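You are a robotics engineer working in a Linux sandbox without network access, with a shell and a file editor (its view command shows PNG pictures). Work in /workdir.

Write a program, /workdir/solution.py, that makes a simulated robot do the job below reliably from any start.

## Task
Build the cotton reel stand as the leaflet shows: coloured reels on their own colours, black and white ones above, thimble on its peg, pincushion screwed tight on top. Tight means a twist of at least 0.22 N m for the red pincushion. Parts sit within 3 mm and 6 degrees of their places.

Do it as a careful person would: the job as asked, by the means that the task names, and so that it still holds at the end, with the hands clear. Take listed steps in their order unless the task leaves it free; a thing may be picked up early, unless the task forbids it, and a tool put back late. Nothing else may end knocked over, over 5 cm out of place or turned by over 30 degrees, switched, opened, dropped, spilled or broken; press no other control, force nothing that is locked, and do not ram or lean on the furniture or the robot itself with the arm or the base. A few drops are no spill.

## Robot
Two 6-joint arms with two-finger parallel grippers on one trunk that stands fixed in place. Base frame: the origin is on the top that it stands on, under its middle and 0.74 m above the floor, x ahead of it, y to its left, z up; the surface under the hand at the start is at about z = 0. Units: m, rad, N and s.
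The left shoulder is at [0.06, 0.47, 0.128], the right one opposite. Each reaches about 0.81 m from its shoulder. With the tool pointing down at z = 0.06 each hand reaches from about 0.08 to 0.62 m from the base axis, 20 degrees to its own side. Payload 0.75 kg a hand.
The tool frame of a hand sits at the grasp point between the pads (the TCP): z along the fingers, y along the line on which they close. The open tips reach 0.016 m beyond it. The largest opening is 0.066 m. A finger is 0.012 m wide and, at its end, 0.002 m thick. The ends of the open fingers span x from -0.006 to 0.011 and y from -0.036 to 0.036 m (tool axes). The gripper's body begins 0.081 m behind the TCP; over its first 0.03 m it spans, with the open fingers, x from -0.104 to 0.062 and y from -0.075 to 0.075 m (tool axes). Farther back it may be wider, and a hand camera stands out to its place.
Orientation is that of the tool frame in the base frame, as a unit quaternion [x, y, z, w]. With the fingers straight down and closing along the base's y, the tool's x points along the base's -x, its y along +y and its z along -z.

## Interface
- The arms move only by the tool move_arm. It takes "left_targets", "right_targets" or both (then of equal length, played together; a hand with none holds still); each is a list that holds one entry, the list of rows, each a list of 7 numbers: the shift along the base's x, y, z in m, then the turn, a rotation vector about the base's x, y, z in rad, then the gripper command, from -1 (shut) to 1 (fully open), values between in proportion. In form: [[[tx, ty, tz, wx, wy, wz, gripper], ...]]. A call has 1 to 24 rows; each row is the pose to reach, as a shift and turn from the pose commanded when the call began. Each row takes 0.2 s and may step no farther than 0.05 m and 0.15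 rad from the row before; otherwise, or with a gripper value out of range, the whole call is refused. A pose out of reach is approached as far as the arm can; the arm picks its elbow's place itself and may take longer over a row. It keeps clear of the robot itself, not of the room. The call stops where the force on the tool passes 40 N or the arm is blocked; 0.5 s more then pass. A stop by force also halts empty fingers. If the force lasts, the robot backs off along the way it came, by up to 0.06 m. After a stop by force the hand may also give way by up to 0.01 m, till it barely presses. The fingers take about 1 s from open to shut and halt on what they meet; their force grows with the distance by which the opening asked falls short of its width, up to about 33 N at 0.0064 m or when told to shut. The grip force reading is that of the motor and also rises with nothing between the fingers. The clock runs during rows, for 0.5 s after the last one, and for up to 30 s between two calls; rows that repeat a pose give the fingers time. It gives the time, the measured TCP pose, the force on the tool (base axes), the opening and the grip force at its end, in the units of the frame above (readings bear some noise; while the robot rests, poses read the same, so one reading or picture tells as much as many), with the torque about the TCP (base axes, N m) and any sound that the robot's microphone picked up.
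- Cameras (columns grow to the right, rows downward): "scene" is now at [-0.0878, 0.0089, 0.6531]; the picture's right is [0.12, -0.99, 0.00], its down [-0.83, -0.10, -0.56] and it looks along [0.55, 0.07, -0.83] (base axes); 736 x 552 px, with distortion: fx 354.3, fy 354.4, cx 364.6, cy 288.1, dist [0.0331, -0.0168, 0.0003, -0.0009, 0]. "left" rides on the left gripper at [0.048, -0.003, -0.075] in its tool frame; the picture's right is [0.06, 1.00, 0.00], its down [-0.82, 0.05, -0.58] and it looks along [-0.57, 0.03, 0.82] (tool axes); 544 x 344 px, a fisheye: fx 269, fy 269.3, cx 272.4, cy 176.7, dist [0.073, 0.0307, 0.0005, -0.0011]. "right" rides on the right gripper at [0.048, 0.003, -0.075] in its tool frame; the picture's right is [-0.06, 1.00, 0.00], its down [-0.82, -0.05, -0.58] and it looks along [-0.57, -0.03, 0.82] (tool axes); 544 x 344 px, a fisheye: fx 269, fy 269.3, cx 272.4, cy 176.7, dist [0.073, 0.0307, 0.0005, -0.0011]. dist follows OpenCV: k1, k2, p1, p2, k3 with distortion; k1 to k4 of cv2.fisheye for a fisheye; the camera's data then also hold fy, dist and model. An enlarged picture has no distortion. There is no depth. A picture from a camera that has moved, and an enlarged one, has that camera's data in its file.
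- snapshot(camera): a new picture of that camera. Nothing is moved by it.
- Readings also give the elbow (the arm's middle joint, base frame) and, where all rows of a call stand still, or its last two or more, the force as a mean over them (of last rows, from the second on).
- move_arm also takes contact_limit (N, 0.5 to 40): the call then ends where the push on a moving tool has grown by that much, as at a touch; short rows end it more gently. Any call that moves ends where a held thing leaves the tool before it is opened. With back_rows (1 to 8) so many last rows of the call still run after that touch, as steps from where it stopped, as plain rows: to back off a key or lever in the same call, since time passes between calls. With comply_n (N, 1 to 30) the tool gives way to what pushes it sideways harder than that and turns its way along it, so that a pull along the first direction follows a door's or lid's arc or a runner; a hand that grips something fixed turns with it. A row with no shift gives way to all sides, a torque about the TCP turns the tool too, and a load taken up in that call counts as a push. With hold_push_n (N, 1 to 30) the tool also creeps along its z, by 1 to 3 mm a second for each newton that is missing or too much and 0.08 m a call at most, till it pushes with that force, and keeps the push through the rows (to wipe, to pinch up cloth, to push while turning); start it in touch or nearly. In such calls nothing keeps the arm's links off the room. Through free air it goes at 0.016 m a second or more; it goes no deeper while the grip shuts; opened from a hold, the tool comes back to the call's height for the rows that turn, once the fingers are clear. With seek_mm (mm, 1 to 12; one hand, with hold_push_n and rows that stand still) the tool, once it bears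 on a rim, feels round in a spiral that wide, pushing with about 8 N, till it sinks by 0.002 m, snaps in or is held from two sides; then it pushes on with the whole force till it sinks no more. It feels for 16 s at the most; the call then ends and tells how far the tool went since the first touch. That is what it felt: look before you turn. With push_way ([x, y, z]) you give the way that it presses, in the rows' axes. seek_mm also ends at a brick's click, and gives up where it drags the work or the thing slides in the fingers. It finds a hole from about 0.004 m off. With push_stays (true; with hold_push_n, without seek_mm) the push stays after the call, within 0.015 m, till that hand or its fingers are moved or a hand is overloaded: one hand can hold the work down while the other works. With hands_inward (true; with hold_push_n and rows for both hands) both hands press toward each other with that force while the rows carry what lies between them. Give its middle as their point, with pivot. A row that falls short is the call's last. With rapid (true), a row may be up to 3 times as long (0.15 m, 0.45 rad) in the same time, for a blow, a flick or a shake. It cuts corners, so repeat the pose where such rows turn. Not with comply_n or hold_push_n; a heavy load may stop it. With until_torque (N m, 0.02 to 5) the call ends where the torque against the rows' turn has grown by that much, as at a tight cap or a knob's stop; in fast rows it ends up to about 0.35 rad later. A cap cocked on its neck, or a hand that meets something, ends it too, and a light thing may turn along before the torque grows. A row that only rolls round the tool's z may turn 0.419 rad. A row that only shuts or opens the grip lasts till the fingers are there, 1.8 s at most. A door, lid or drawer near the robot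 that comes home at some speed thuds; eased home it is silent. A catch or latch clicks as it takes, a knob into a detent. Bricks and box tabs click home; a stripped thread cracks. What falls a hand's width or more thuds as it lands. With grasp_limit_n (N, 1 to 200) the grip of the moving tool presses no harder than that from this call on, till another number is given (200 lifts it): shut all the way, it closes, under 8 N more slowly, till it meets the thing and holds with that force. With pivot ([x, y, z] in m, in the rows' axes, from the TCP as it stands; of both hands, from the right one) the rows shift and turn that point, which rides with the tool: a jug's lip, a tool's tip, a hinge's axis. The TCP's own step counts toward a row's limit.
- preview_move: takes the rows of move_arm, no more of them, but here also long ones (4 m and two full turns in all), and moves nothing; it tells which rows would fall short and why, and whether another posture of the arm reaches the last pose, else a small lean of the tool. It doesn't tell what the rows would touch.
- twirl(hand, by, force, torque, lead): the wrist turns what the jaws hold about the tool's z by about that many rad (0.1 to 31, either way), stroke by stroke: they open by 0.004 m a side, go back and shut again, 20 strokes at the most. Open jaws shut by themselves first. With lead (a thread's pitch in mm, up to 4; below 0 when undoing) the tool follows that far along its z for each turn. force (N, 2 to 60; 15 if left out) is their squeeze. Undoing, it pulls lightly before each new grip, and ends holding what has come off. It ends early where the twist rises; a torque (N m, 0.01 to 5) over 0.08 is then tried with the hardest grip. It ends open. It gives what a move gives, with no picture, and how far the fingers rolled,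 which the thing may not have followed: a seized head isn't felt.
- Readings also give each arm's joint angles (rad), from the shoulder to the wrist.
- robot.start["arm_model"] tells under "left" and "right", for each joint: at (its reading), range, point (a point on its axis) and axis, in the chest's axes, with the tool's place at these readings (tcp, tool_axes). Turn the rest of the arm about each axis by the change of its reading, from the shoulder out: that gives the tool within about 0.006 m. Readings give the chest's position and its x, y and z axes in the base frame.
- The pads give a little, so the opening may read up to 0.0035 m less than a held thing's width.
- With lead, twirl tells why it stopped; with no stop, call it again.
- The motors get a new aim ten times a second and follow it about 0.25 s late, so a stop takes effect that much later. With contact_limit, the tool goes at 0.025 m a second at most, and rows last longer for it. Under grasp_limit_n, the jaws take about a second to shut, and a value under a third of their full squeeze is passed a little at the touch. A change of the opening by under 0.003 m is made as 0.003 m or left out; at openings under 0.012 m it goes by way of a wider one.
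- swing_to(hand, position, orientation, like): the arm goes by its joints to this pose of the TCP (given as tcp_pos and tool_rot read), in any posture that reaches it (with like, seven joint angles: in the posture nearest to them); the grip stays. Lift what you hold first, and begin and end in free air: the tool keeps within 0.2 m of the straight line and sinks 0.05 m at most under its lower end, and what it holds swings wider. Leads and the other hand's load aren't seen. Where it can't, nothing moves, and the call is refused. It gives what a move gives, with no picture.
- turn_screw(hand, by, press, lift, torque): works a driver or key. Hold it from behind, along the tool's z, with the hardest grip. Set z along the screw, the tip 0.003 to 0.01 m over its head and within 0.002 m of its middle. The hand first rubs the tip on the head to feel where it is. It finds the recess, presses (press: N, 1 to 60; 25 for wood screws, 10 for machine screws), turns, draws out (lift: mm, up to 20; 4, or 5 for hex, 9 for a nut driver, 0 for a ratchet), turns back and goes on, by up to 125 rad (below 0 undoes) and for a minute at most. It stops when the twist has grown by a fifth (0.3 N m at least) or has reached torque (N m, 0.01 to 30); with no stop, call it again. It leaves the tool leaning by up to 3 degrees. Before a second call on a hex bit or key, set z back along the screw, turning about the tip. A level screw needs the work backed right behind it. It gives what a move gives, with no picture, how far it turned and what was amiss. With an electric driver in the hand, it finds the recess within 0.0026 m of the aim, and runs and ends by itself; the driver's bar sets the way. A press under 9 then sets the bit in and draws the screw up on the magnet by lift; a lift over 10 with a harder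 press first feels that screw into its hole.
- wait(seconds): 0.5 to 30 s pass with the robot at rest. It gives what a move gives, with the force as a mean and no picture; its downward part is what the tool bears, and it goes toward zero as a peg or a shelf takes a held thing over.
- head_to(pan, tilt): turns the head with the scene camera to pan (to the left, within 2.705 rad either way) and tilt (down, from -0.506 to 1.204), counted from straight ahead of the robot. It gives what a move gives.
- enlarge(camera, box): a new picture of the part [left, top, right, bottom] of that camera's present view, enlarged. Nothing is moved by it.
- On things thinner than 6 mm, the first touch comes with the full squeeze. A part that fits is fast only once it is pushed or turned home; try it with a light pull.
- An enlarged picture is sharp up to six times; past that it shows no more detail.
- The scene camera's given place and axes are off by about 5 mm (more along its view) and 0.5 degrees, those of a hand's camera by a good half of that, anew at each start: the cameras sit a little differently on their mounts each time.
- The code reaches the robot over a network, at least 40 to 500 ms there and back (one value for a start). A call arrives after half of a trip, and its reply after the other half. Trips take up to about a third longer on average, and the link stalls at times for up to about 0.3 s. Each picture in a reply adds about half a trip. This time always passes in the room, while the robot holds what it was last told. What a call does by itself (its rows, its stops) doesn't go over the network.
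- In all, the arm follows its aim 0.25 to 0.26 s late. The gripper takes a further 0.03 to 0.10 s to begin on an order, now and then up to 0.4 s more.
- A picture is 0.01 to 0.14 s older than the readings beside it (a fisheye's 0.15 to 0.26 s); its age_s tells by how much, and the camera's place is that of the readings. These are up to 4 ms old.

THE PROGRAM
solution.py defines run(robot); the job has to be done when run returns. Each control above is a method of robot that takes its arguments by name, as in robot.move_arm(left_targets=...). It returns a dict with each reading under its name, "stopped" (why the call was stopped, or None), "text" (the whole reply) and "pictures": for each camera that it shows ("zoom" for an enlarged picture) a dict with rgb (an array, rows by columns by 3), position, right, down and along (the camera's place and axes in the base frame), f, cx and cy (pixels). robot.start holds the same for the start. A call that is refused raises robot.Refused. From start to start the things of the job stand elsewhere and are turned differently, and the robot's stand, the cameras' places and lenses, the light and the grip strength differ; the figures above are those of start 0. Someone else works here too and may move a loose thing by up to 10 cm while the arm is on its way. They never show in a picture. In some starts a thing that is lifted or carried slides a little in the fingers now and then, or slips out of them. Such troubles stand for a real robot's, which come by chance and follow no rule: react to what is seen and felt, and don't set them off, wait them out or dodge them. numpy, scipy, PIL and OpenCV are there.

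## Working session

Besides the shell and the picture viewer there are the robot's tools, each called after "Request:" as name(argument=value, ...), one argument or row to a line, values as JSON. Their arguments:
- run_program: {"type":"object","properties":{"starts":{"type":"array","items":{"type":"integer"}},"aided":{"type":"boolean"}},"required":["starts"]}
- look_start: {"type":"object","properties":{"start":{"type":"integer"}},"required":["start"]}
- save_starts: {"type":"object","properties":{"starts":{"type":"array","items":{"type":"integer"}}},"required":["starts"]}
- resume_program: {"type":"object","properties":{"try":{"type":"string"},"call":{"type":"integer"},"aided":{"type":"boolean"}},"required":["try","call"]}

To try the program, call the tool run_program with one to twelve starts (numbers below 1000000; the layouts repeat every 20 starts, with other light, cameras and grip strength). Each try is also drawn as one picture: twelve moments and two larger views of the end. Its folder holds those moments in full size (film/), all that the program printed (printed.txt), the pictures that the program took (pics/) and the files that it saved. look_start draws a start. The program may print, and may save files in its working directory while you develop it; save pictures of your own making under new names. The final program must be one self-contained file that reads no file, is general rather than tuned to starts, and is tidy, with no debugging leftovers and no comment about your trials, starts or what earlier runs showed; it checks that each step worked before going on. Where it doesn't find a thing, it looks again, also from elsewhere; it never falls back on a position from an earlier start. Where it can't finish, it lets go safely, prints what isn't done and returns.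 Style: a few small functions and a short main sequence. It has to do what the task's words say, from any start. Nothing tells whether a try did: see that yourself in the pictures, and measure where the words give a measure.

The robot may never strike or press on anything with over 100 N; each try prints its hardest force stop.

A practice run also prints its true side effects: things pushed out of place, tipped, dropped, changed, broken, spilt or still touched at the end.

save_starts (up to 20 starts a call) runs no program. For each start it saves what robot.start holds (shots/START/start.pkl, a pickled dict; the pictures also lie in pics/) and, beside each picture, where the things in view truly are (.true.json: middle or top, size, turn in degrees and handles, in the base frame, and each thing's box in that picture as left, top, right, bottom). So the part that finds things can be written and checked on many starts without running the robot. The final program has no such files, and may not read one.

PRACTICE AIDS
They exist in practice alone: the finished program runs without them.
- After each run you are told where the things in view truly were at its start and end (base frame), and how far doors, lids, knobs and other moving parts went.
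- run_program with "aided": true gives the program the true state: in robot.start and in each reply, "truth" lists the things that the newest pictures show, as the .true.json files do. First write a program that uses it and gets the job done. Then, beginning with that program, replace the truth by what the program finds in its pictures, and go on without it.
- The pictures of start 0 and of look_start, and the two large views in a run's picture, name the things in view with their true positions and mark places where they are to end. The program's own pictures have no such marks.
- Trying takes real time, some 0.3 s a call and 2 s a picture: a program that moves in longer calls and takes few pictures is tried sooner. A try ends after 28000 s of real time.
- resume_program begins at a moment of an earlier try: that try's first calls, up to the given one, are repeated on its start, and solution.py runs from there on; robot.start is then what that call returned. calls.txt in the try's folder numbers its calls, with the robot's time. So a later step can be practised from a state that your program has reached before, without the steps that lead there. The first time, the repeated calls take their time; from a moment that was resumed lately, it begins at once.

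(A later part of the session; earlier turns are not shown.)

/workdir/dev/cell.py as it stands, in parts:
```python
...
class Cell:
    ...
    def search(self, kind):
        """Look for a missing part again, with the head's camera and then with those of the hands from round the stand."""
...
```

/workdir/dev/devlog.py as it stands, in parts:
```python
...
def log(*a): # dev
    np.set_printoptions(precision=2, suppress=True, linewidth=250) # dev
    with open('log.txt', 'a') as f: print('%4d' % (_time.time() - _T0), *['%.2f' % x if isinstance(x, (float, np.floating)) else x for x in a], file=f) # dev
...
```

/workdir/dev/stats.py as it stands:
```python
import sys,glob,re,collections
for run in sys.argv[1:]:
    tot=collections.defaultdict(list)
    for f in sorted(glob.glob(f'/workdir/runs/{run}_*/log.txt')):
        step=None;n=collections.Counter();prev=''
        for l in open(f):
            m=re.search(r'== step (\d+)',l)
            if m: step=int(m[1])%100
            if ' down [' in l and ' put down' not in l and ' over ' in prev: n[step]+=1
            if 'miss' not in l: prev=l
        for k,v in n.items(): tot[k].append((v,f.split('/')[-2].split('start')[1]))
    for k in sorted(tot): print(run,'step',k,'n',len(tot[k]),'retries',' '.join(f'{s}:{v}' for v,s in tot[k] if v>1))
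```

Request:
run_program(
  starts=[21,32,39,23,22,24,27,28,29,30,36,37],
)

```text
start 21: the program ran to its end; ended at 1153 s after 561 calls; force stops 0; side effects: none; picture: runs/022_start21/film.png
truly, at the start (base frame, m): reel stand foot middle [0.311, -0.041, 0.087], turned -87.0 degrees; red cotton reel middle [0.086, 0.125, 0.021], turned -49.0 degrees; orange cotton reel middle [0.383, -0.37, 0.021], turned 165.0 degrees; yellow cotton reel middle [0.14, -0.024, 0.021], turned -56.0 degrees; green cotton reel middle [0.116, 0.2, 0.021], turned -12.0 degrees; teal cotton reel middle [0.433, -0.218, 0.021], turned -78.0 degrees; blue cotton reel middle [0.479, -0.099, 0.021], turned -42.0 degrees; purple cotton reel middle [0.328, 0.262, 0.021], turned 74.0 degrees; pink cotton reel middle [0.334, 0.156, 0.021], turned 26.0 degrees; white cotton reel middle [0.395, -0.282, 0.021], turned 136.0 degrees; black cotton reel middle [0.148, 0.053, 0.021], turned -64.0 degrees; white cotton reel middle [0.188, 0.28, 0.021], turned 18.0 degrees; black cotton reel middle [0.442, 0.228, 0.021], turned -167.0 degrees; silver thimble middle [0.194, 0.233, 0.012], turned 12.0 degrees; long turned pillar middle [0.477, 0.056, 0.034], turned -179.0 degrees; round tier middle [0.2, -0.32, 0.02], turned 22.0 degrees
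truly, at the end (base frame, m): reel stand foot middle [0.31, -0.041, 0.087], turned -90.0 degrees; red cotton reel middle [0.256, -0.041, 0.043], turned -38.0 degrees; orange cotton reel middle [0.278, -0.093, 0.043], turned -155.0 degrees; yellow cotton reel middle [0.329, -0.114, 0.043], turned -87.0 degrees; green cotton reel middle [0.382, -0.093, 0.043], turned -60.0 degrees; teal cotton reel middle [0.403, -0.041, 0.043], turned -4.0 degrees; blue cotton reel middle [0.381, 0.011, 0.043], turned -12.0 degrees; purple cotton reel middle [0.33, 0.034, 0.043], turned 50.0 degrees; pink cotton reel middle [0.276, 0.012, 0.043], turned 11.0 degrees; white cotton reel middle [0.305, -0.067, 0.121], turned 169.0 degrees; black cotton reel middle [0.357, -0.065, 0.121], turned -21.0 degrees; white cotton reel middle [0.356, -0.013, 0.121], turned -35.0 degrees; black cotton reel middle [0.302, -0.016, 0.121], turned 156.0 degrees; silver thimble middle [0.209, -0.041, 0.034], turned 0.0 degrees; long turned pillar middle [0.33, -0.04, 0.056], turned 157.0 degrees; round tier middle [0.33, -0.04, 0.11], turned 92.0 degrees
Setback: the pink reel was not gripped.
The stand is built and the pincushion is tight.

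start 32: the program ran to its end; ended at 1119 s after 580 calls; force stops 0; side effects: none; picture: runs/022_start32/film.png
truly, at the start (base frame, m): reel stand foot middle [0.359, -0.05, 0.087], turned -91.0 degrees; red cotton reel middle [0.193, -0.031, 0.021], turned 106.0 degrees; orange cotton reel middle [0.217, -0.324, 0.021], turned 169.0 degrees; yellow cotton reel middle [0.128, -0.053, 0.021], turned -11.0 degrees; green cotton reel middle [0.449, 0.298, 0.021], turned -85.0 degrees; teal cotton reel middle [0.343, 0.105, 0.021], turned 51.0 degrees; blue cotton reel middle [0.519, 0.166, 0.021], turned -61.0 degrees; purple cotton reel middle [0.411, 0.085, 0.021], turned 175.0 degrees; pink cotton reel middle [0.249, 0.202, 0.021], turned -166.0 degrees; white cotton reel middle [0.502, -0.296, 0.021], turned 8.0 degrees; black cotton reel middle [0.124, 0.084, 0.021], turned 155.0 degrees; white cotton reel middle [0.333, 0.206, 0.021], turned -31.0 degrees; black cotton reel middle [0.507, 0.11, 0.021], turned 10.0 degrees; silver thimble middle [0.239, 0.131, 0.012], turned -67.0 degrees; long turned pillar middle [0.478, -0.191, 0.034], turned -129.0 degrees; round tier middle [0.369, -0.259, 0.02], turned 174.0 degrees
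truly, at the end (base frame, m): reel stand foot middle [0.355, -0.053, 0.087], turned -90.0 degrees; red cotton reel middle [0.3, -0.054, 0.043], turned 94.0 degrees; orange cotton reel middle [0.323, -0.106, 0.043], turned -176.0 degrees; yellow cotton reel middle [0.375, -0.128, 0.043], turned -40.0 degrees; green cotton reel middle [0.428, -0.105, 0.043], turned -155.0 degrees; teal cotton reel middle [0.45, -0.053, 0.043], turned 96.0 degrees; blue cotton reel middle [0.427, -0.001, 0.043], turned -93.0 degrees; purple cotton reel middle [0.374, 0.022, 0.043], turned 156.0 degrees; pink cotton reel middle [0.322, 0.0, 0.043], turned -167.0 degrees; white cotton reel middle [0.348, -0.08, 0.121], turned 41.0 degrees; black cotton reel middle [0.4, -0.079, 0.121], turned 179.0 degrees; white cotton reel middle [0.401, -0.027, 0.121], turned -81.0 degrees; black cotton reel middle [0.348, -0.027, 0.121], turned -4.0 degrees; silver thimble middle [0.255, -0.053, 0.034], turned -84.0 degrees; long turned pillar middle [0.374, -0.053, 0.056], turned -98.0 degrees; round tier middle [0.375, -0.053, 0.11], turned -90.0 degrees
Setback: the thimble was not gripped.
The stand is built and the pincushion is tight.

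start 39: the program did not end by itself; ended at 12 s after 28 calls; force stops 0; side effects: none; picture: runs/022_start39/film.png
truly, at the start (base frame, m): reel stand foot middle [0.259, 0.075, 0.087], turned -88.0 degrees; red cotton reel middle [0.049, 0.138, 0.021], turned 72.0 degrees; orange cotton reel middle [0.092, -0.023, 0.021], turned -34.0 degrees; yellow cotton reel middle [0.415, 0.22, 0.021], turned -161.0 degrees; green cotton reel middle [0.414, 0.114, 0.021], turned -96.0 degrees; teal cotton reel middle [0.415, -0.227, 0.021], turned 175.0 degrees; blue cotton reel middle [0.424, -0.029, 0.021], turned -74.0 degrees; purple cotton reel middle [0.232, 0.327, 0.021], turned 157.0 degrees; pink cotton reel middle [0.251, 0.423, 0.021], turned -89.0 degrees; white cotton reel middle [0.368, -0.2, 0.021], turned 90.0 degrees; black cotton reel middle [0.077, 0.227, 0.021], turned 116.0 degrees; white cotton reel middle [0.203, 0.255, 0.021], turned 94.0 degrees; black cotton reel middle [0.311, 0.291, 0.021], turned -42.0 degrees; silver thimble middle [0.15, 0.25, 0.012], turned 87.0 degrees; long turned pillar middle [0.398, -0.33, 0.034], turned 159.0 degrees; round tier middle [0.007, -0.162, 0.02], turned 82.0 degrees
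truly, at the end (base frame, m): reel stand foot middle [0.259, 0.075, 0.087], turned -88.0 degrees; red cotton reel middle [0.049, 0.138, 0.021], turned 72.0 degrees; orange cotton reel middle [0.092, -0.023, 0.021], turned -34.0 degrees; yellow cotton reel middle [0.415, 0.22, 0.021], turned -161.0 degrees; green cotton reel middle [0.414, 0.114, 0.021], turned -96.0 degrees; teal cotton reel middle [0.415, -0.227, 0.021], turned 175.0 degrees; blue cotton reel middle [0.424, -0.029, 0.021], turned -74.0 degrees; purple cotton reel middle [0.232, 0.327, 0.021], turned 157.0 degrees; pink cotton reel middle [0.251, 0.423, 0.021], turned -89.0 degrees; white cotton reel middle [0.368, -0.2, 0.021], turned 90.0 degrees; black cotton reel middle [0.077, 0.227, 0.021], turned 116.0 degrees; white cotton reel middle [0.203, 0.255, 0.021], turned 94.0 degrees; black cotton reel middle [0.311, 0.291, 0.021], turned -42.0 degrees; silver thimble middle [0.15, 0.25, 0.012], turned 87.0 degrees; long turned pillar middle [0.398, -0.33, 0.034], turned 159.0 degrees; round tier middle [0.007, -0.162, 0.02], turned 82.0 degrees

start 23: the program ran to its end; ended at 1272 s after 627 calls; force stops 0; side effects: none; picture: runs/022_start23/film.png
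truly, at the start (base frame, m): reel stand foot middle [0.306, 0.0, 0.087], turned -90.0 degrees; red cotton reel middle [0.281, 0.175, 0.021], turned -171.0 degrees; orange cotton reel middle [0.364, -0.142, 0.021], turned -3.0 degrees; yellow cotton reel middle [0.422, 0.317, 0.021], turned 108.0 degrees; green cotton reel middle [0.312, 0.374, 0.021], turned -179.0 degrees; teal cotton reel middle [0.462, -0.118, 0.021], turned -52.0 degrees; blue cotton reel middle [0.131, -0.072, 0.021], turned 144.0 degrees; purple cotton reel middle [0.237, 0.403, 0.021], turned 77.0 degrees; pink cotton reel middle [0.107, 0.165, 0.021], turned -46.0 degrees; white cotton reel middle [0.478, 0.103, 0.021], turned -116.0 degrees; black cotton reel middle [0.196, 0.131, 0.021], turned 95.0 degrees; white cotton reel middle [0.107, 0.223, 0.021], turned -172.0 degrees; black cotton reel middle [0.111, 0.328, 0.021], turned 24.0 degrees; silver thimble middle [0.383, 0.164, 0.012], turned 108.0 degrees; long turned pillar middle [0.465, -0.317, 0.034], turned 87.0 degrees; round tier middle [0.182, -0.312, 0.02], turned -94.0 degrees
truly, at the end (base frame, m): reel stand foot middle [0.302, 0.001, 0.087], turned -92.0 degrees; red cotton reel middle [0.248, 0.004, 0.043], turned 174.0 degrees; orange cotton reel middle [0.267, -0.05, 0.043], turned 10.0 degrees; yellow cotton reel middle [0.319, -0.073, 0.043], turned 83.0 degrees; green cotton reel middle [0.373, -0.054, 0.043], turned -135.0 degrees; teal cotton reel middle [0.396, -0.002, 0.043], turned -6.0 degrees; blue cotton reel middle [0.375, 0.051, 0.043], turned 173.0 degrees; purple cotton reel middle [0.325, 0.075, 0.043], turned 60.0 degrees; pink cotton reel middle [0.271, 0.056, 0.043], turned -28.0 degrees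; white cotton reel middle [0.349, 0.025, 0.121], turned 179.0 degrees; black cotton reel middle [0.346, -0.028, 0.121], turned 140.0 degrees; white cotton reel middle [0.293, -0.024, 0.121], turned 163.0 degrees; black cotton reel middle [0.297, 0.027, 0.121], turned -109.0 degrees; silver thimble middle [0.202, 0.005, 0.034], turned 81.0 degrees; long turned pillar middle [0.321, 0.001, 0.056], turned 130.0 degrees; round tier middle [0.322, 0.0, 0.11], turned -93.0 degrees
The stand is built and the pincushion is tight.

start 22: the program ran to its end; ended at 1097 s after 554 calls; force stops 0; side effects: none; picture: runs/022_start22/film.png
truly, at the start (base frame, m): reel stand foot middle [0.346, 0.005, 0.087], turned 7.0 degrees; red cotton reel middle [0.592, 0.328, 0.021], turned 7.0 degrees; orange cotton reel middle [0.127, -0.17, 0.021], turned 154.0 degrees; yellow cotton reel middle [0.49, 0.13, 0.021], turned -1.0 degrees; green cotton reel middle [0.252, 0.347, 0.021], turned -109.0 degrees; teal cotton reel middle [0.464, -0.298, 0.021], turned -110.0 degrees; blue cotton reel middle [0.199, 0.118, 0.021], turned 24.0 degrees; purple cotton reel middle [0.43, 0.311, 0.021], turned 84.0 degrees; pink cotton reel middle [0.186, 0.219, 0.021], turned -171.0 degrees; white cotton reel middle [0.523, -0.331, 0.021], turned 64.0 degrees; black cotton reel middle [0.373, 0.304, 0.021], turned -128.0 degrees; white cotton reel middle [0.417, 0.207, 0.021], turned -114.0 degrees; black cotton reel middle [0.496, -0.041, 0.021], turned -166.0 degrees; silver thimble middle [0.303, 0.266, 0.012], turned -94.0 degrees; long turned pillar middle [0.584, -0.36, 0.034], turned -15.0 degrees; round tier middle [0.319, -0.415, 0.02], turned -7.0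 degrees
truly, at the end (base frame, m): reel stand foot middle [0.312, 0.01, 0.087], turned -10.0 degrees; red cotton reel middle [0.303, -0.043, 0.043], turned -49.0 degrees; orange cotton reel middle [0.359, -0.031, 0.043], turned 125.0 degrees; yellow cotton reel middle [0.388, 0.016, 0.043], turned -83.0 degrees; green cotton reel middle [0.377, 0.072, 0.043], turned -144.0 degrees; teal cotton reel middle [0.329, 0.102, 0.043], turned -120.0 degrees; blue cotton reel middle [0.274, 0.091, 0.043], turned 14.0 degrees; purple cotton reel middle [0.242, 0.043, 0.043], turned 15.0 degrees; pink cotton reel middle [0.255, -0.012, 0.043], turned -150.0 degrees; white cotton reel middle [0.335, -0.003, 0.121], turned 142.0 degrees; black cotton reel middle [0.347, 0.049, 0.121], turned 141.0 degrees; white cotton reel middle [0.296, 0.062, 0.121], turned -156.0 degrees; black cotton reel middle [0.283, 0.01, 0.121], turned -166.0 degrees; silver thimble middle [0.296, -0.088, 0.034], turned -118.0 degrees; long turned pillar middle [0.316, 0.029, 0.056], turned 15.0 degrees; round tier middle [0.316, 0.029, 0.11], turned 77.0 degrees
The stand is built and the pincushion is tight.

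start 24: the program ran to its end; ended at 1308 s after 579 calls; force stops 0; side effects: none; picture: runs/022_start24/film.png
truly, at the start (base frame, m): reel stand foot middle [0.368, -0.047, 0.087], turned -90.0 degrees; red cotton reel middle [0.408, 0.15, 0.021], turned -19.0 degrees; orange cotton reel middle [0.41, -0.31, 0.021], turned 127.0 degrees; yellow cotton reel middle [0.178, -0.207, 0.021], turned -26.0 degrees; green cotton reel middle [0.324, 0.261, 0.021], turned -42.0 degrees; teal cotton reel middle [0.522, -0.113, 0.021], turned -10.0 degrees; blue cotton reel middle [0.102, 0.178, 0.021], turned -111.0 degrees; purple cotton reel middle [0.096, 0.07, 0.021], turned 169.0 degrees; pink cotton reel middle [0.525, 0.28, 0.021], turned 96.0 degrees; white cotton reel middle [0.418, -0.233, 0.021], turned -22.0 degrees; black cotton reel middle [0.184, 0.242, 0.021], turned 0.0 degrees; white cotton reel middle [0.265, 0.325, 0.021], turned 57.0 degrees; black cotton reel middle [0.386, 0.237, 0.021], turned -149.0 degrees; silver thimble middle [0.102, -0.005, 0.012], turned 172.0 degrees; long turned pillar middle [0.474, -0.329, 0.034], turned 154.0 degrees; round tier middle [0.279, -0.436, 0.02], turned -51.0 degrees
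truly, at the end (base frame, m): reel stand foot middle [0.344, -0.051, 0.087], turned -77.0 degrees; red cotton reel middle [0.29, -0.063, 0.043], turned -36.0 degrees; orange cotton reel middle [0.323, -0.11, 0.043], turned 171.0 degrees; yellow cotton reel middle [0.379, -0.119, 0.043], turned -17.0 degrees; green cotton reel middle [0.425, -0.087, 0.043], turned -76.0 degrees; teal cotton reel middle [0.435, -0.032, 0.043], turned 80.0 degrees; blue cotton reel middle [0.403, 0.014, 0.043], turned -70.0 degrees; purple cotton reel middle [0.346, 0.025, 0.043], turned -150.0 degrees; pink cotton reel middle [0.3, -0.007, 0.043], turned 78.0 degrees; white cotton reel middle [0.342, -0.079, 0.121], turned 6.0 degrees; black cotton reel middle [0.394, -0.069, 0.121], turned 61.0 degrees; white cotton reel middle [0.382, -0.016, 0.121], turned 30.0 degrees; black cotton reel middle [0.332, -0.026, 0.121], turned -153.0 degrees; silver thimble middle [0.245, -0.073, 0.034], turned 81.0 degrees; long turned pillar middle [0.363, -0.048, 0.056], turned -161.0 degrees; round tier middle [0.363, -0.047, 0.11], turned 12.0 degrees
The stand is built and the pincushion is tight.

start 27: the program ran to its end; ended at 1471 s after 623 calls; force stops 0; side effects: none; picture: runs/022_start27/film.png
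truly, at the start (base frame, m): reel stand foot middle [0.273, 0.05, 0.087], turned -92.0 degrees; red cotton reel middle [0.221, 0.248, 0.021], turned -158.0 degrees; orange cotton reel middle [0.482, -0.337, 0.021], turned -90.0 degrees; yellow cotton reel middle [0.348, 0.316, 0.021], turned 137.0 degrees; green cotton reel middle [0.068, 0.136, 0.021], turned -49.0 degrees; teal cotton reel middle [0.466, -0.027, 0.021], turned 98.0 degrees; blue cotton reel middle [0.199, 0.434, 0.021], turned 49.0 degrees; purple cotton reel middle [0.45, 0.182, 0.021], turned -2.0 degrees; pink cotton reel middle [0.409, 0.338, 0.021], turned 17.0 degrees; white cotton reel middle [0.29, -0.156, 0.021], turned 69.0 degrees; black cotton reel middle [0.268, 0.44, 0.021], turned 115.0 degrees; white cotton reel middle [0.289, 0.256, 0.021], turned -96.0 degrees; black cotton reel middle [0.069, 0.203, 0.021], turned -162.0 degrees; silver thimble middle [0.48, 0.349, 0.012], turned 100.0 degrees; long turned pillar middle [0.361, -0.274, 0.034], turned -102.0 degrees; round tier middle [0.242, -0.362, 0.02], turned 112.0 degrees
truly, at the end (base frame, m): reel stand foot middle [0.272, 0.051, 0.087], turned -93.0 degrees; red cotton reel middle [0.217, 0.054, 0.043], turned -175.0 degrees; orange cotton reel middle [0.236, 0.001, 0.043], turned -57.0 degrees; yellow cotton reel middle [0.288, -0.024, 0.043], turned -175.0 degrees; green cotton reel middle [0.341, -0.003, 0.043], turned -96.0 degrees; teal cotton reel middle [0.365, 0.048, 0.043], turned 157.0 degrees; blue cotton reel middle [0.346, 0.1, 0.043], turned 36.0 degrees; purple cotton reel middle [0.295, 0.124, 0.043], turned -27.0 degrees; pink cotton reel middle [0.241, 0.106, 0.043], turned -16.0 degrees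; white cotton reel middle [0.264, 0.026, 0.121], turned 66.0 degrees; black cotton reel middle [0.266, 0.078, 0.121], turned 68.0 degrees; white cotton reel middle [0.319, 0.076, 0.121], turned -176.0 degrees; black cotton reel middle [0.317, 0.023, 0.121], turned -162.0 degrees; silver thimble middle [0.171, 0.056, 0.034], turned 36.0 degrees; round tier middle [0.291, 0.051, 0.11], turned 178.0 degrees; short turned pillar middle [0.292, 0.05, 0.134], turned 164.0 degrees
Setback: the pink reel was not gripped.
Setback: the right arm fell short.
Setback: the right arm fell short.
The stand is built and the pincushion is tight.

start 28: the program ran to its end; ended at 1232 s after 594 calls; force stops 0; side effects: none; picture: runs/022_start28/film.png
truly, at the start (base frame, m): reel stand foot middle [0.307, -0.082, 0.087], turned -91.0 degrees; red cotton reel middle [0.27, 0.239, 0.021], turned 101.0 degrees; orange cotton reel middle [0.302, -0.278, 0.021], turned -106.0 degrees; yellow cotton reel middle [0.093, 0.157, 0.021], turned 141.0 degrees; green cotton reel middle [0.02, 0.272, 0.021], turned 15.0 degrees; teal cotton reel middle [0.395, -0.239, 0.021], turned 23.0 degrees; blue cotton reel middle [0.095, 0.262, 0.021], turned -65.0 degrees; purple cotton reel middle [0.165, 0.258, 0.021], turned 23.0 degrees; pink cotton reel middle [0.352, 0.066, 0.021], turned -73.0 degrees; white cotton reel middle [0.194, -0.229, 0.021], turned 83.0 degrees; black cotton reel middle [0.09, 0.019, 0.021], turned 17.0 degrees; white cotton reel middle [0.144, 0.333, 0.021], turned 12.0 degrees; black cotton reel middle [0.187, 0.078, 0.021], turned -119.0 degrees; silver thimble middle [0.38, 0.146, 0.012], turned 136.0 degrees; long turned pillar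 middle [0.065, -0.223, 0.034], turned -133.0 degrees; round tier middle [0.251, -0.418, 0.02], turned 99.0 degrees
truly, at the end (base frame, m): reel stand foot middle [0.313, -0.087, 0.087], turned -90.0 degrees; red cotton reel middle [0.259, -0.086, 0.043], turned 69.0 degrees; orange cotton reel middle [0.279, -0.14, 0.043], turned -138.0 degrees; yellow cotton reel middle [0.332, -0.161, 0.043], turned 110.0 degrees; green cotton reel middle [0.384, -0.14, 0.043], turned 45.0 degrees; teal cotton reel middle [0.406, -0.088, 0.043], turned 100.0 degrees; blue cotton reel middle [0.385, -0.035, 0.043], turned -58.0 degrees; purple cotton reel middle [0.333, -0.012, 0.043], turned 21.0 degrees; pink cotton reel middle [0.281, -0.034, 0.043], turned -71.0 degrees; white cotton reel middle [0.36, -0.062, 0.121], turned 82.0 degrees; black cotton reel middle [0.307, -0.059, 0.121], turned 82.0 degrees; white cotton reel middle [0.306, -0.111, 0.121], turned 127.0 degrees; black cotton reel middle [0.358, -0.114, 0.121], turned -73.0 degrees; silver thimble middle [0.212, -0.086, 0.034], turned 106.0 degrees; long turned pillar middle [0.333, -0.088, 0.056], turned -158.0 degrees; round tier middle [0.333, -0.087, 0.11], turned 177.0 degrees
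Setback: the orange reel is not where it was.
The stand is built and the pincushion is tight.

start 29: the program ran to its end; ended at 1134 s after 591 calls; force stops 0; side effects: none; picture: runs/022_start29/film.png
truly, at the start (base frame, m): reel stand foot middle [0.314, -0.092, 0.087], turned -91.0 degrees; red cotton reel middle [0.242, 0.161, 0.021], turned 40.0 degrees; orange cotton reel middle [0.335, -0.268, 0.021], turned -152.0 degrees; yellow cotton reel middle [0.09, -0.135, 0.021], turned -2.0 degrees; green cotton reel middle [0.469, -0.005, 0.021], turned 158.0 degrees; teal cotton reel middle [0.244, -0.289, 0.021], turned -67.0 degrees; blue cotton reel middle [0.455, 0.218, 0.021], turned 161.0 degrees; purple cotton reel middle [0.225, 0.221, 0.021], turned -139.0 degrees; pink cotton reel middle [0.12, -0.062, 0.021], turned -125.0 degrees; white cotton reel middle [0.439, -0.356, 0.021], turned -85.0 degrees; black cotton reel middle [0.331, 0.107, 0.021], turned 162.0 degrees; white cotton reel middle [0.299, 0.258, 0.021], turned 106.0 degrees; black cotton reel middle [0.499, 0.135, 0.021], turned 90.0 degrees; silver thimble middle [0.467, -0.252, 0.012], turned -56.0 degrees; long turned pillar middle [0.472, -0.124, 0.034], turned -48.0 degrees; round tier middle [0.25, -0.41, 0.02], turned 154.0 degrees
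truly, at the end (base frame, m): reel stand foot middle [0.313, -0.094, 0.087], turned -91.0 degrees; red cotton reel middle [0.258, -0.093, 0.043], turned 44.0 degrees; orange cotton reel middle [0.279, -0.147, 0.043], turned -121.0 degrees; yellow cotton reel middle [0.33, -0.169, 0.043], turned -49.0 degrees; green cotton reel middle [0.383, -0.149, 0.043], turned 167.0 degrees; teal cotton reel middle [0.406, -0.097, 0.043], turned -27.0 degrees; blue cotton reel middle [0.385, -0.044, 0.043], turned 129.0 degrees; purple cotton reel middle [0.334, -0.02, 0.043], turned -138.0 degrees; pink cotton reel middle [0.281, -0.04, 0.043], turned -97.0 degrees; white cotton reel middle [0.359, -0.069, 0.121], turned -61.0 degrees; black cotton reel middle [0.357, -0.122, 0.121], turned -136.0 degrees; white cotton reel middle [0.306, -0.12, 0.121], turned 38.0 degrees; black cotton reel middle [0.308, -0.067, 0.121], turned 79.0 degrees; silver thimble middle [0.212, -0.092, 0.034], turned -12.0 degrees; long turned pillar middle [0.332, -0.095, 0.056], turned -41.0 degrees; round tier middle [0.333, -0.095, 0.11], turned -92.0 degrees
Setback: the teal reel is not where it was.
The stand is built and the pincushion is tight.

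start 30: the program ran to its end; ended at 1222 s after 580 calls; force stops 0; side effects: none; picture: runs/022_start30/film.png
truly, at the start (base frame, m): reel stand foot middle [0.306, -0.1, 0.087], turned -90.0 degrees; red cotton reel middle [0.292, 0.071, 0.021], turned -29.0 degrees; orange cotton reel middle [0.394, -0.531, 0.021], turned 97.0 degrees; yellow cotton reel middle [0.087, 0.095, 0.021], turned 31.0 degrees; green cotton reel middle [0.44, 0.042, 0.021], turned -71.0 degrees; teal cotton reel middle [0.336, -0.307, 0.021], turned -122.0 degrees; blue cotton reel middle [0.469, -0.047, 0.021], turned 176.0 degrees; purple cotton reel middle [0.294, 0.16, 0.021], turned -78.0 degrees; pink cotton reel middle [0.556, 0.17, 0.021], turned 117.0 degrees; white cotton reel middle [0.452, -0.338, 0.021], turned -116.0 degrees; black cotton reel middle [0.296, 0.329, 0.021], turned -172.0 degrees; white cotton reel middle [0.474, 0.128, 0.021], turned -121.0 degrees; black cotton reel middle [0.513, 0.285, 0.021], turned -111.0 degrees; silver thimble middle [0.382, 0.294, 0.012], turned 160.0 degrees; long turned pillar middle [0.467, -0.222, 0.034], turned 103.0 degrees; round tier middle [0.251, -0.439, 0.02], turned 5.0 degrees
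truly, at the end (base frame, m): reel stand foot middle [0.305, -0.103, 0.087], turned -92.0 degrees; red cotton reel middle [0.251, -0.101, 0.043], turned -31.0 degrees; orange cotton reel middle [0.27, -0.155, 0.043], turned 170.0 degrees; yellow cotton reel middle [0.322, -0.177, 0.043], turned -29.0 degrees; green cotton reel middle [0.376, -0.156, 0.043], turned -98.0 degrees; teal cotton reel middle [0.399, -0.104, 0.043], turned -43.0 degrees; blue cotton reel middle [0.378, -0.052, 0.043], turned 154.0 degrees; purple cotton reel middle [0.326, -0.029, 0.043], turned -96.0 degrees; pink cotton reel middle [0.273, -0.049, 0.043], turned 83.0 degrees; white cotton reel middle [0.352, -0.08, 0.121], turned -76.0 degrees; black cotton reel middle [0.3, -0.074, 0.121], turned 152.0 degrees; white cotton reel middle [0.296, -0.128, 0.121], turned 160.0 degrees; black cotton reel middle [0.348, -0.131, 0.121], turned -145.0 degrees; silver thimble middle [0.205, -0.1, 0.034], turned 117.0 degrees; long turned pillar middle [0.324, -0.103, 0.056], turned 131.0 degrees; round tier middle [0.325, -0.103, 0.11], turned 86.0 degrees
Setback: the left arm was stopped: stopped in row 7 (left hand): the held thing left the tool; the commanded pose is now the measured one.
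The stand is built and the pincushion is tight.

start 36: the program ran to its end; ended at 1312 s after 596 calls; force stops 0; side effects: none; picture: runs/022_start36/film.png
truly, at the start (base frame, m): reel stand foot middle [0.339, -0.057, 0.087], turned -87.0 degrees; red cotton reel middle [0.535, 0.178, 0.021], turned 90.0 degrees; orange cotton reel middle [0.499, -0.404, 0.021], turned -63.0 degrees; yellow cotton reel middle [0.36, 0.23, 0.021], turned -112.0 degrees; green cotton reel middle [0.584, 0.267, 0.021], turned 51.0 degrees; teal cotton reel middle [0.37, -0.232, 0.021], turned 19.0 degrees; blue cotton reel middle [0.118, 0.001, 0.021], turned 107.0 degrees; purple cotton reel middle [0.13, 0.172, 0.021], turned 119.0 degrees; pink cotton reel middle [0.358, 0.176, 0.021], turned 97.0 degrees; white cotton reel middle [0.166, -0.154, 0.021], turned 61.0 degrees; black cotton reel middle [0.282, 0.374, 0.021], turned 164.0 degrees; white cotton reel middle [0.459, 0.158, 0.021], turned -66.0 degrees; black cotton reel middle [0.516, -0.032, 0.021], turned 102.0 degrees; silver thimble middle [0.513, -0.188, 0.012], turned -32.0 degrees; long turned pillar middle [0.515, 0.025, 0.034], turned 152.0 degrees; round tier middle [0.242, -0.33, 0.02], turned 145.0 degrees
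truly, at the end (base frame, m): reel stand foot middle [0.336, -0.066, 0.087], turned -91.0 degrees; red cotton reel middle [0.281, -0.066, 0.043], turned 40.0 degrees; orange cotton reel middle [0.302, -0.118, 0.043], turned -5.0 degrees; yellow cotton reel middle [0.354, -0.141, 0.043], turned -157.0 degrees; green cotton reel middle [0.406, -0.12, 0.043], turned 9.0 degrees; teal cotton reel middle [0.429, -0.069, 0.043], turned 93.0 degrees; blue cotton reel middle [0.408, -0.014, 0.043], turned 119.0 degrees; purple cotton reel middle [0.356, 0.008, 0.043], turned 132.0 degrees; pink cotton reel middle [0.303, -0.013, 0.043], turned 81.0 degrees; white cotton reel middle [0.329, -0.093, 0.121], turned 11.0 degrees; black cotton reel middle [0.329, -0.041, 0.121], turned 122.0 degrees; white cotton reel middle [0.382, -0.04, 0.121], turned -131.0 degrees; black cotton reel middle [0.382, -0.093, 0.121], turned -176.0 degrees; silver thimble middle [0.236, -0.064, 0.034], turned -3.0 degrees; long turned pillar middle [0.355, -0.066, 0.056], turned 130.0 degrees; round tier middle [0.355, -0.067, 0.11], turned 180.0 degrees
Setback: the green reel is not where it was.
Setback: the white reel is held askew.
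The stand is built and the pincushion is tight.

start 37: the program ran to its end; ended at 1311 s after 555 calls; force stops 0; side effects: none; picture: runs/022_start37/film.png
truly, at the start (base frame, m): reel stand foot middle [0.304, -0.037, 0.087], turned -99.0 degrees; red cotton reel middle [0.103, 0.09, 0.021], turned -58.0 degrees; orange cotton reel middle [0.36, -0.197, 0.021], turned -176.0 degrees; yellow cotton reel middle [0.136, 0.235, 0.021], turned -116.0 degrees; green cotton reel middle [0.453, 0.139, 0.021], turned 168.0 degrees; teal cotton reel middle [0.244, -0.237, 0.021], turned 37.0 degrees; blue cotton reel middle [0.241, 0.331, 0.021], turned 50.0 degrees; purple cotton reel middle [0.518, 0.214, 0.021], turned -75.0 degrees; pink cotton reel middle [0.502, 0.279, 0.021], turned 17.0 degrees; white cotton reel middle [0.505, -0.009, 0.021], turned -10.0 degrees; black cotton reel middle [0.245, 0.201, 0.021], turned -163.0 degrees; white cotton reel middle [0.306, 0.393, 0.021], turned -81.0 degrees; black cotton reel middle [0.403, 0.343, 0.021], turned -137.0 degrees; silver thimble middle [0.513, 0.075, 0.012], turned -11.0 degrees; long turned pillar middle [0.551, -0.345, 0.034], turned -5.0 degrees; round tier middle [0.307, -0.403, 0.02], turned -123.0 degrees
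truly, at the end (base frame, m): reel stand foot middle [0.305, -0.041, 0.087], turned -102.0 degrees; red cotton reel middle [0.253, -0.029, 0.043], turned -53.0 degrees; orange cotton reel middle [0.262, -0.086, 0.043], turned -173.0 degrees; yellow cotton reel middle [0.309, -0.117, 0.043], turned -145.0 degrees; green cotton reel middle [0.363, -0.107, 0.043], turned -111.0 degrees; teal cotton reel middle [0.396, -0.06, 0.043], turned 90.0 degrees; blue cotton reel middle [0.386, -0.005, 0.043], turned 23.0 degrees; purple cotton reel middle [0.34, 0.027, 0.043], turned -99.0 degrees; pink cotton reel middle [0.284, 0.018, 0.043], turned -26.0 degrees; white cotton reel middle [0.294, -0.066, 0.121], turned -6.0 degrees; black cotton reel middle [0.345, -0.076, 0.121], turned -119.0 degrees; white cotton reel middle [0.355, -0.024, 0.121], turned 171.0 degrees; black cotton reel middle [0.304, -0.014, 0.121], turned 169.0 degrees; silver thimble middle [0.207, -0.02, 0.034], turned -49.0 degrees; long turned pillar middle [0.323, -0.045, 0.056], turned 17.0 degrees; round tier middle [0.324, -0.045, 0.11], turned -101.0 degrees
The stand is built and the pincushion is tight.
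```

```bash
cd /workdir && tail -20 runs/022_start39/printed.txt | cut -c1-250; tail -5 runs/022_start39/log.txt | cut -c1-300; python3 dev/stats.py 022 | cut -c1-200; grep -h "TROUBLE\|SOUND\|TEXT" runs/022_*/log.txt | cut -c1-220 | head -40
```

```text
   5    miss [ 0.6 -2.3  9.   1.1  0.2  0.1]
  37 survey foot [0.83, 0.83] [ 0.  0.  0. -0. -0.  0.]
  72   on seat? 0.11 1.25
022 step 0 n 11 retries 
022 step 1 n 11 retries 
022 step 2 n 11 retries 
022 step 3 n 11 retries 
022 step 4 n 11 retries 
022 step 5 n 11 retries 
022 step 6 n 11 retries 
022 step 7 n 11 retries 
022 step 8 n 11 retries 29:2
022 step 9 n 11 retries 
022 step 10 n 11 retries 
022 step 11 n 11 retries 
022 step 12 n 11 retries 23:4 30:3
022 step 13 n 11 retries 24:2
022 step 14 n 11 retries 
022 step 15 n 11 retries 
022 step 16 n 11 retries 
022 step 17 n 11 retries 22:2
 645 TROUBLE Trouble('the pink reel was not gripped') call 222
 757 TROUBLE Trouble('the pink reel was not gripped') call 237
 948 TROUBLE Trouble('the right arm fell short') call 326
 963 TROUBLE Trouble('the right arm fell short') call 329
 773 TROUBLE Trouble('the orange reel is not where it was') call 277
 449 TROUBLE Trouble('the teal reel is not where it was') call 147
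 586 TROUBLE Trouble('the left arm was stopped: stopped in row 7 (left hand): the held thing left the tool; the commanded pose is now the measured one') call 198
 298 TROUBLE Trouble('the thimble was not gripped') call 61
 495 TROUBLE Trouble('the green reel is not where it was') call 136
1125 TROUBLE Trouble('the white reel is held askew') call 385
```

```bash
cd /workdir && cat > dev/moves.py <<'E'
import sys,glob,re
for run in sys.argv[1:]:
  for f in sorted(glob.glob(f'/workdir/runs/{run}_*/log.txt')):
    step=None;out=[]
    for l in open(f):
        m=re.search(r'== step (\d+)',l)
        if m: step=int(m[1])%100
        m=re.search(r'(watch|survey foot).*\[([-\d. e]+)\]',l)
        if m:
            v=[float(x) for x in m[2].split()]
            if len(v)==6 and (abs(v[0])+abs(v[1])>2.5 or abs(v[5])>1.5): out.append('%s:%.0f,%.0f,%.0f°'%(step,v[0],v[1],v[5]))
    print(f.split('/')[-2],*out)
E
python3 dev/moves.py 022 020 | cut -c1-300
```

```text
022_start21 19:-1,-1,-3°
022_start22 19:-28,6,-17°
022_start23 19:-3,1,-2°
022_start24 19:-24,0,13°
022_start27 19:-2,1,-1°
022_start28 19:5,-5,1°
022_start29 19:-1,-2,-1°
022_start30 19:-0,-4,-2°
022_start32 19:-3,-3,1°
022_start36 19:-3,-11,-4°
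022_start37 19:1,-5,-4°
022_start39
020_start0 19:-2,4,1°
020_start1
020_start12
020_start14 19:0,-6,-3°
020_start15 19:0,-4,-2°
020_start18 19:1,-2,-2°
020_start19
020_start2 19:1,-2,-2°
020_start3 19:-7,0,-4°
020_start4 13:4,-1,-2° 19:-5,-2,1°
020_start5 19:-3,0,-2°
020_start6
```

```bash
cd /workdir && ls -la runs/022_start39 | head -20; tail -3 runs/022_start39/calls.txt | cut -c1-200; cat runs/022_start39/printed.txt | head; for s in 21 22 32; do head -8 runs/022_start$s/log.txt | cut -c1-260; done
```

```text
total 1384
drwxr-xr-x  4 agent agent    4096 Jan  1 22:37 .
drwxr-xr-x 70 agent agent    4096 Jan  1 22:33 ..
-rw-r--r--  1 agent agent     482 Jan  1  1970 calls.txt
drwxr-xr-x  2 agent agent    4096 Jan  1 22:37 film
-rw-r--r--  1 agent agent 1305301 Jan  1  1970 film.png
-rw-r--r--  1 agent agent     127 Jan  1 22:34 log.txt
drwxr-xr-x  2 agent agent    4096 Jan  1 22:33 pics
-rw-r--r--  1 agent agent       0 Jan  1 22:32 printed.txt
-rw-r--r--  1 agent agent   84800 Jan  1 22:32 solution.py
26 11.9 s enlarge
27 12.1 s enlarge
28 12.3 s enlarge
 232 survey foot [0.83, 0.83] [-0.  0.  0. -0.  0. -0.]
 237   on seat? 0.07 1.52
 237 found thi 0.52 lon 0.55 yel 0.54 gre 0.65 tea 0.62 blu 0.59 pur 0.65 pin 0.48 red 0.66 ora 0.63 tie 0.65 sho 0.64 bla 0.63 whi 0.59 bla 0.59 whi 0.58 was 0.49 pin 0.46
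 238 survey 18 missing [] k001
 244    miss [-14.   -7.1  -6.1   0.    1.5  -0.4]
 246  cal left 0.78 [14.1  2.9 -2.5 -0.3  2.2  3.2] k002
 250  cal left 0.81 [ 2.8  1.3  0.9  0.  -0.3  0.1] k003
 253  cal left 0.83 [ 0.3 -0.6  0.3 -0.2  0.  -0. ] k004
   5    miss [ 0.3 -1.5  8.7  1.   0.2  0.3]
  33 survey foot [0.8, 0.8] [-0.  0. -0. -0.  0.  0.]
  37   on seat? 0.02 1.81
  37 found thi 0.69 lon 0.58 yel 0.48 gre 0.62 tea 0.63 blu 0.60 pur 0.59 pin 0.46 red 0.62 ora 0.62 tie 0.61 sho 0.65 bla 0.65 whi 0.56 bla 0.60 whi 0.56 was 0.63 pin 0.51
  38 survey 18 missing [] k001
  42    miss [-11.   -0.6  -7.8   0.3   1.2  -0.2]
  68  cal left 0.83 [ -4.  -15.1   4.5  -2.3  -0.5  -2.5] k002
  86  cal left 0.81 [-0.3  0.8  0.1  0.1  0.2 -0. ] k003
  76 survey foot [0.82, 0.82] [-0. -0.  0. -0. -0. -0.]
 242   on seat? 0.08 1.62
 242 found thi 0.66 lon 0.55 yel 0.53 gre 0.62 tea 0.64 blu 0.61 pur 0.69 pin 0.46 red 0.66 ora 0.60 tie 0.59 sho 0.59 bla 0.64 whi 0.59 bla 0.62 whi 0.58 was 0.63 pin 0.51
 242 survey 18 missing [] k001
 245    miss [ -4.7   1.7 -11.5   0.7   1.2  -0.6]
 247  cal left 0.79 [ 1.1 11.2 -9.1  1.3  1.7  0.7] k002
 250  cal left 0.79 [ 2.6  3.   1.3 -0.3 -0.   0. ] k003
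 253  cal left 0.82 [ 0.6 -0.2  0.5  0.1 -0.1 -0. ] k004
```

```bash
cd /workdir && for s in 22 24; do echo == $s; sed -n '/== step 19/,$p' runs/022_start$s/log.txt | grep -v "height\|miss" | cut -c1-150 | head -70; done
```

```text
== 22
1321 == step 19 call 461
1322 screw left 5.00 2.09 2.20
1328 sight pincushion left 0.34 [ 1.  -0.7 -1.5  0.   0.  -0. ] k094
1334 sight pincushion left 0.43 [-0.8  0.7  0.   0.  -0.  -0. ] k095
1340   at [ 0.4  0.3  4.6 -0.6 -0.3  0.3] width 46.70 23.90
1406   stroke 4.29 True [ -3.   -1.1  -0.2   2.3   0.7 114.2] twist 0.02 F [-6.2  8.7  0.2] w 46.60
1415 sight pincushion left 0.43 [-1.4  0.5 -0.2 -0.   0.   0. ] k096
1421   at [ 0.6  0.6 -0.8  0.  -0.   0.3] width 45.60 23.10
1474   stroke 4.29 True [ -8.1  -0.7  -0.3   2.7   0.5 114.4] twist 0.06 F [-10.8  13.7  -0.5] w 45.50
1483 sight pincushion left 0.43 [-6.7  0.5 -0.9 -0.  -0.   0. ] k097
1488   at [ 0.6  1.  -1.4 -0.2  0.3  0.4] width 46.30 22.70
1567   stroke 4.29 True [ -9.7  -0.6  -0.9   2.9   0.6 114. ] twist 0.06 F [-10.6  12.2  -0.5] w 45.80
1577 sight pincushion left 0.41 [-6.8  0.5 -0.7 -0.  -0.   0. ] k098
1582   at [ 0.5  0.5 -1.4 -0.4 -0.1  0.3] width 46.60 24.30
1652   stroke 4.29 True [ -6.9  -0.4  -0.9   2.5   0.7 114.6] twist 0.03 F [-9.8 13.   0.1] w 46.00
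1662 sight pincushion left 0.43 [-4.3  0.6 -0.9 -0.   0.   0. ] k099
1667   at [ 0.4 -0.5 -1.3  0.   0.2  0.5] width 46.60 22.50
1728   stroke 4.29 True [ -6.1   0.4  -1.3   2.6   0.6 114.5] twist 0.04 F [-8.3 10.7 -0.3] w 45.70
1738 sight pincushion left 0.42 [-3.8  1.6 -0.7 -0.   0.   0. ] k100
1745   at [ 0.6  0.1 -1.2 -0.   0.2  0.3] width 46.40 24.20
1802 STOP 518 move_arm stopped in row 11 (left hand): the torque grew by the amount asked; the commanded pose is now the measured one
1802   stroke 4.29 False [ -7.   -1.9  -0.7   2.9   1.4 177.2] twist -0.15 F [-3.3  4.5  0.5] w 46.00
1811 sight pincushion left 0.39 [-4.8  1.5 -0.5  0.  -0.  -0. ] k101
1820   at [ 0.7  0.5  0.4 -0.6  0.2  0.1] width 46.10 31.40
1827   creep 0.04 0.06 [ 0.2  0.5 -0.  -0.  -0.1 -1.7] w 45.80
1833   creep 0.08 0.14 [ 0.2  0.5 -0.  -0.2 -0.2 -2.9] w 45.70
1840   creep 0.11 0.19 [ 0.   0.7 -0.4 -0.1 -0.2 -5.1] w 45.70
1848   creep 0.15 0.20 [ 0.2  0.7 -0.3  0.  -0.2 -6.5] w 45.70
1856   creep 0.18 0.26 [ 0.2  0.6 -0.3  0.1 -0.2 -8.3] w 45.60
1864   creep 0.22 0.25 [  0.4   0.8  -0.3  -0.1  -0.3 -10.7] w 45.60
1871   creep 0.25 0.28 [  0.5   0.8  -0.4  -0.1  -0.3 -12.1] w 45.60
1878   creep 0.29 0.35 [  1.    0.8  -0.4   0.   -0.2 -14. ] w 45.50
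1887   creep 0.32 0.34 [  1.    0.9  -0.5  -0.2  -0.3 -16.2] w 45.50
1895   creep 0.36 0.39 [  1.    0.9  -0.6   0.   -0.4 -17.7] w 45.40
1934 survey foot [0.17, 0.54] [-27.5   5.6  -0.   -0.   -0.  -17. ]
1934 found
== 24
1378 == step 19 call 484
1378 screw right 5.00 1.65 1.87
1381 sight pincushion right 0.32 [ 1.6  0.6 -1.6 -0.   0.  -0. ] k092
1387 sight pincushion right 0.46 [-1.2  0.7  0.7 -0.   0.   0. ] k093
1392   at [-2.2 -0.6 -1.2 -0.2  0.   0.3] width 46.40 22.20
1451   stroke 3.52 True [ -3.8   0.4  -0.9  -1.3  -3.4 160.3] twist 0.07 F [-7.9 -9.4  0.1] w 46.10
1461 sight pincushion right 0.44 [-4.3 -0.5 -0.5 -0.  -0.  -0. ] k094
1469   at [-0.2 -1.4 -2.6  0.4 -0.9  0. ] width 47.20 22.40
1525   stroke 3.52 True [ -4.2   0.8  -1.1  -1.   -3.3 160.3] twist 0.06 F [ -9.7 -10.7   0.8] w 47.20
1536 sight pincushion right 0.45 [-5.3  0.  -0.5 -0.   0.   0. ] k095
1542   at [ 0.3 -0.7  1.9  0.2 -0.4 -0.3] width 46.10 22.30
1592   stroke 3.52 True [ -7.    1.   -2.2  -0.6  -3.1 160. ] twist 0.03 F [ -9.4 -10.7  -5.4] w 45.70
1602 sight pincushion right 0.46 [-7.8  0.6 -0.8 -0.  -0.  -0. ] k096
1607   at [-0.6 -0.1 -3.4 -0.1 -0.4 -0.1] width 46.80 22.00
1652   stroke 3.52 True [ -1.2   0.2  -0.9  -1.5  -3.5 159.7] twist 0.05 F [-4.9 -6.3 -0.2] w 46.40
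1662 sight pincushion right 0.45 [-1.6  0.1 -0.7 -0.  -0.   0. ] k097
1669   at [-0.1 -0.4 -1.5  0.  -0.8  0.2] width 47.20 23.00
1711   stroke 3.52 True [  0.9  -0.3  -1.2  -1.2  -3.7 159.5] twist 0.03 F [-6.1 -8.6 -0.4] w 47.20
1722 sight pincushion right 0.46 [-0.  -0.3 -0.5 -0.  -0.  -0. ] k098
1728   at [-0.9  0.1 -0.7  0.1 -0.2  0.1] width 46.10 22.10
1786   stroke 3.52 True [ -1.7  -0.6  -1.6  -1.2  -3.3 159.5] twist 0.02 F [ -7.3 -10.7  -0.2] w 45.70
1799 sight pincushion right 0.47 [-3.3  0.1 -0.7 -0.  -0.  -0. ] k099
1805   at [-0.7 -1.   1.5  0.2 -0.3  0.1] width 46.80 22.80
1861 STOP 544 move_arm stopped in row 4 (right hand): the torque grew by the amount asked; the commanded pose is now the measured one
1861   stroke 3.52 False [  -1.4    0.9   -0.9    1.7    3.  -140.3] twist -0.23 F [0.3 2.1 0.6] w 46.80
1873 sight pincushion right 0.44 [-2.  -0.1 -0.1  0.   0.  -0. ] k100
1882   at [ 0.2 -0.7 -0.7 -0.1 -0.1  0.3] width 46.80 33.40
1889   creep 0.04 0.21 [-0.1 -0.  -0.1  0.2 -0.2 -0.5] w 46.80
1898   creep 0.08 0.33 [-0.2 -0.  -0.1  0.2 -0.2 -2.3] w 46.80
1907   creep 0.11 0.29 [-0.4 -0.1 -0.1  0.5 -0.3 -4.2] w 46.80
1916   creep 0.15 0.34 [-0.4 -0.1 -0.4  0.7 -0.1 -5.9] w 46.80
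1925   creep 0.18 0.37 [-0.3 -0.1 -0.4  0.5 -0.1 -7.5] w 46.80
1935   creep 0.22 0.30 [ -0.6   0.1  -0.4   0.3  -0.2 -10.2] w 46.40
1944   creep 0.25 0.05 [  0.1  -0.5  -0.9   0.3   0.2 -13.7] w 46.10
1954   creep 0.29 0.11 [  0.5  -0.9  -1.    0.1   0.1 -15.3] w 45.70
1963   creep 0.32 0.24 [  0.   -0.8  -1.1   1.   -0.3 -16.8] w 45.70
1973   creep 0.36 0.43 [ -0.4  -1.2  -1.3   0.8  -0.2 -17.9] w 45.40
2020 survey foot [0.18, 0.55] [-24.    0.2  -0.   -0.   -0.   13.2]
2020 found
```

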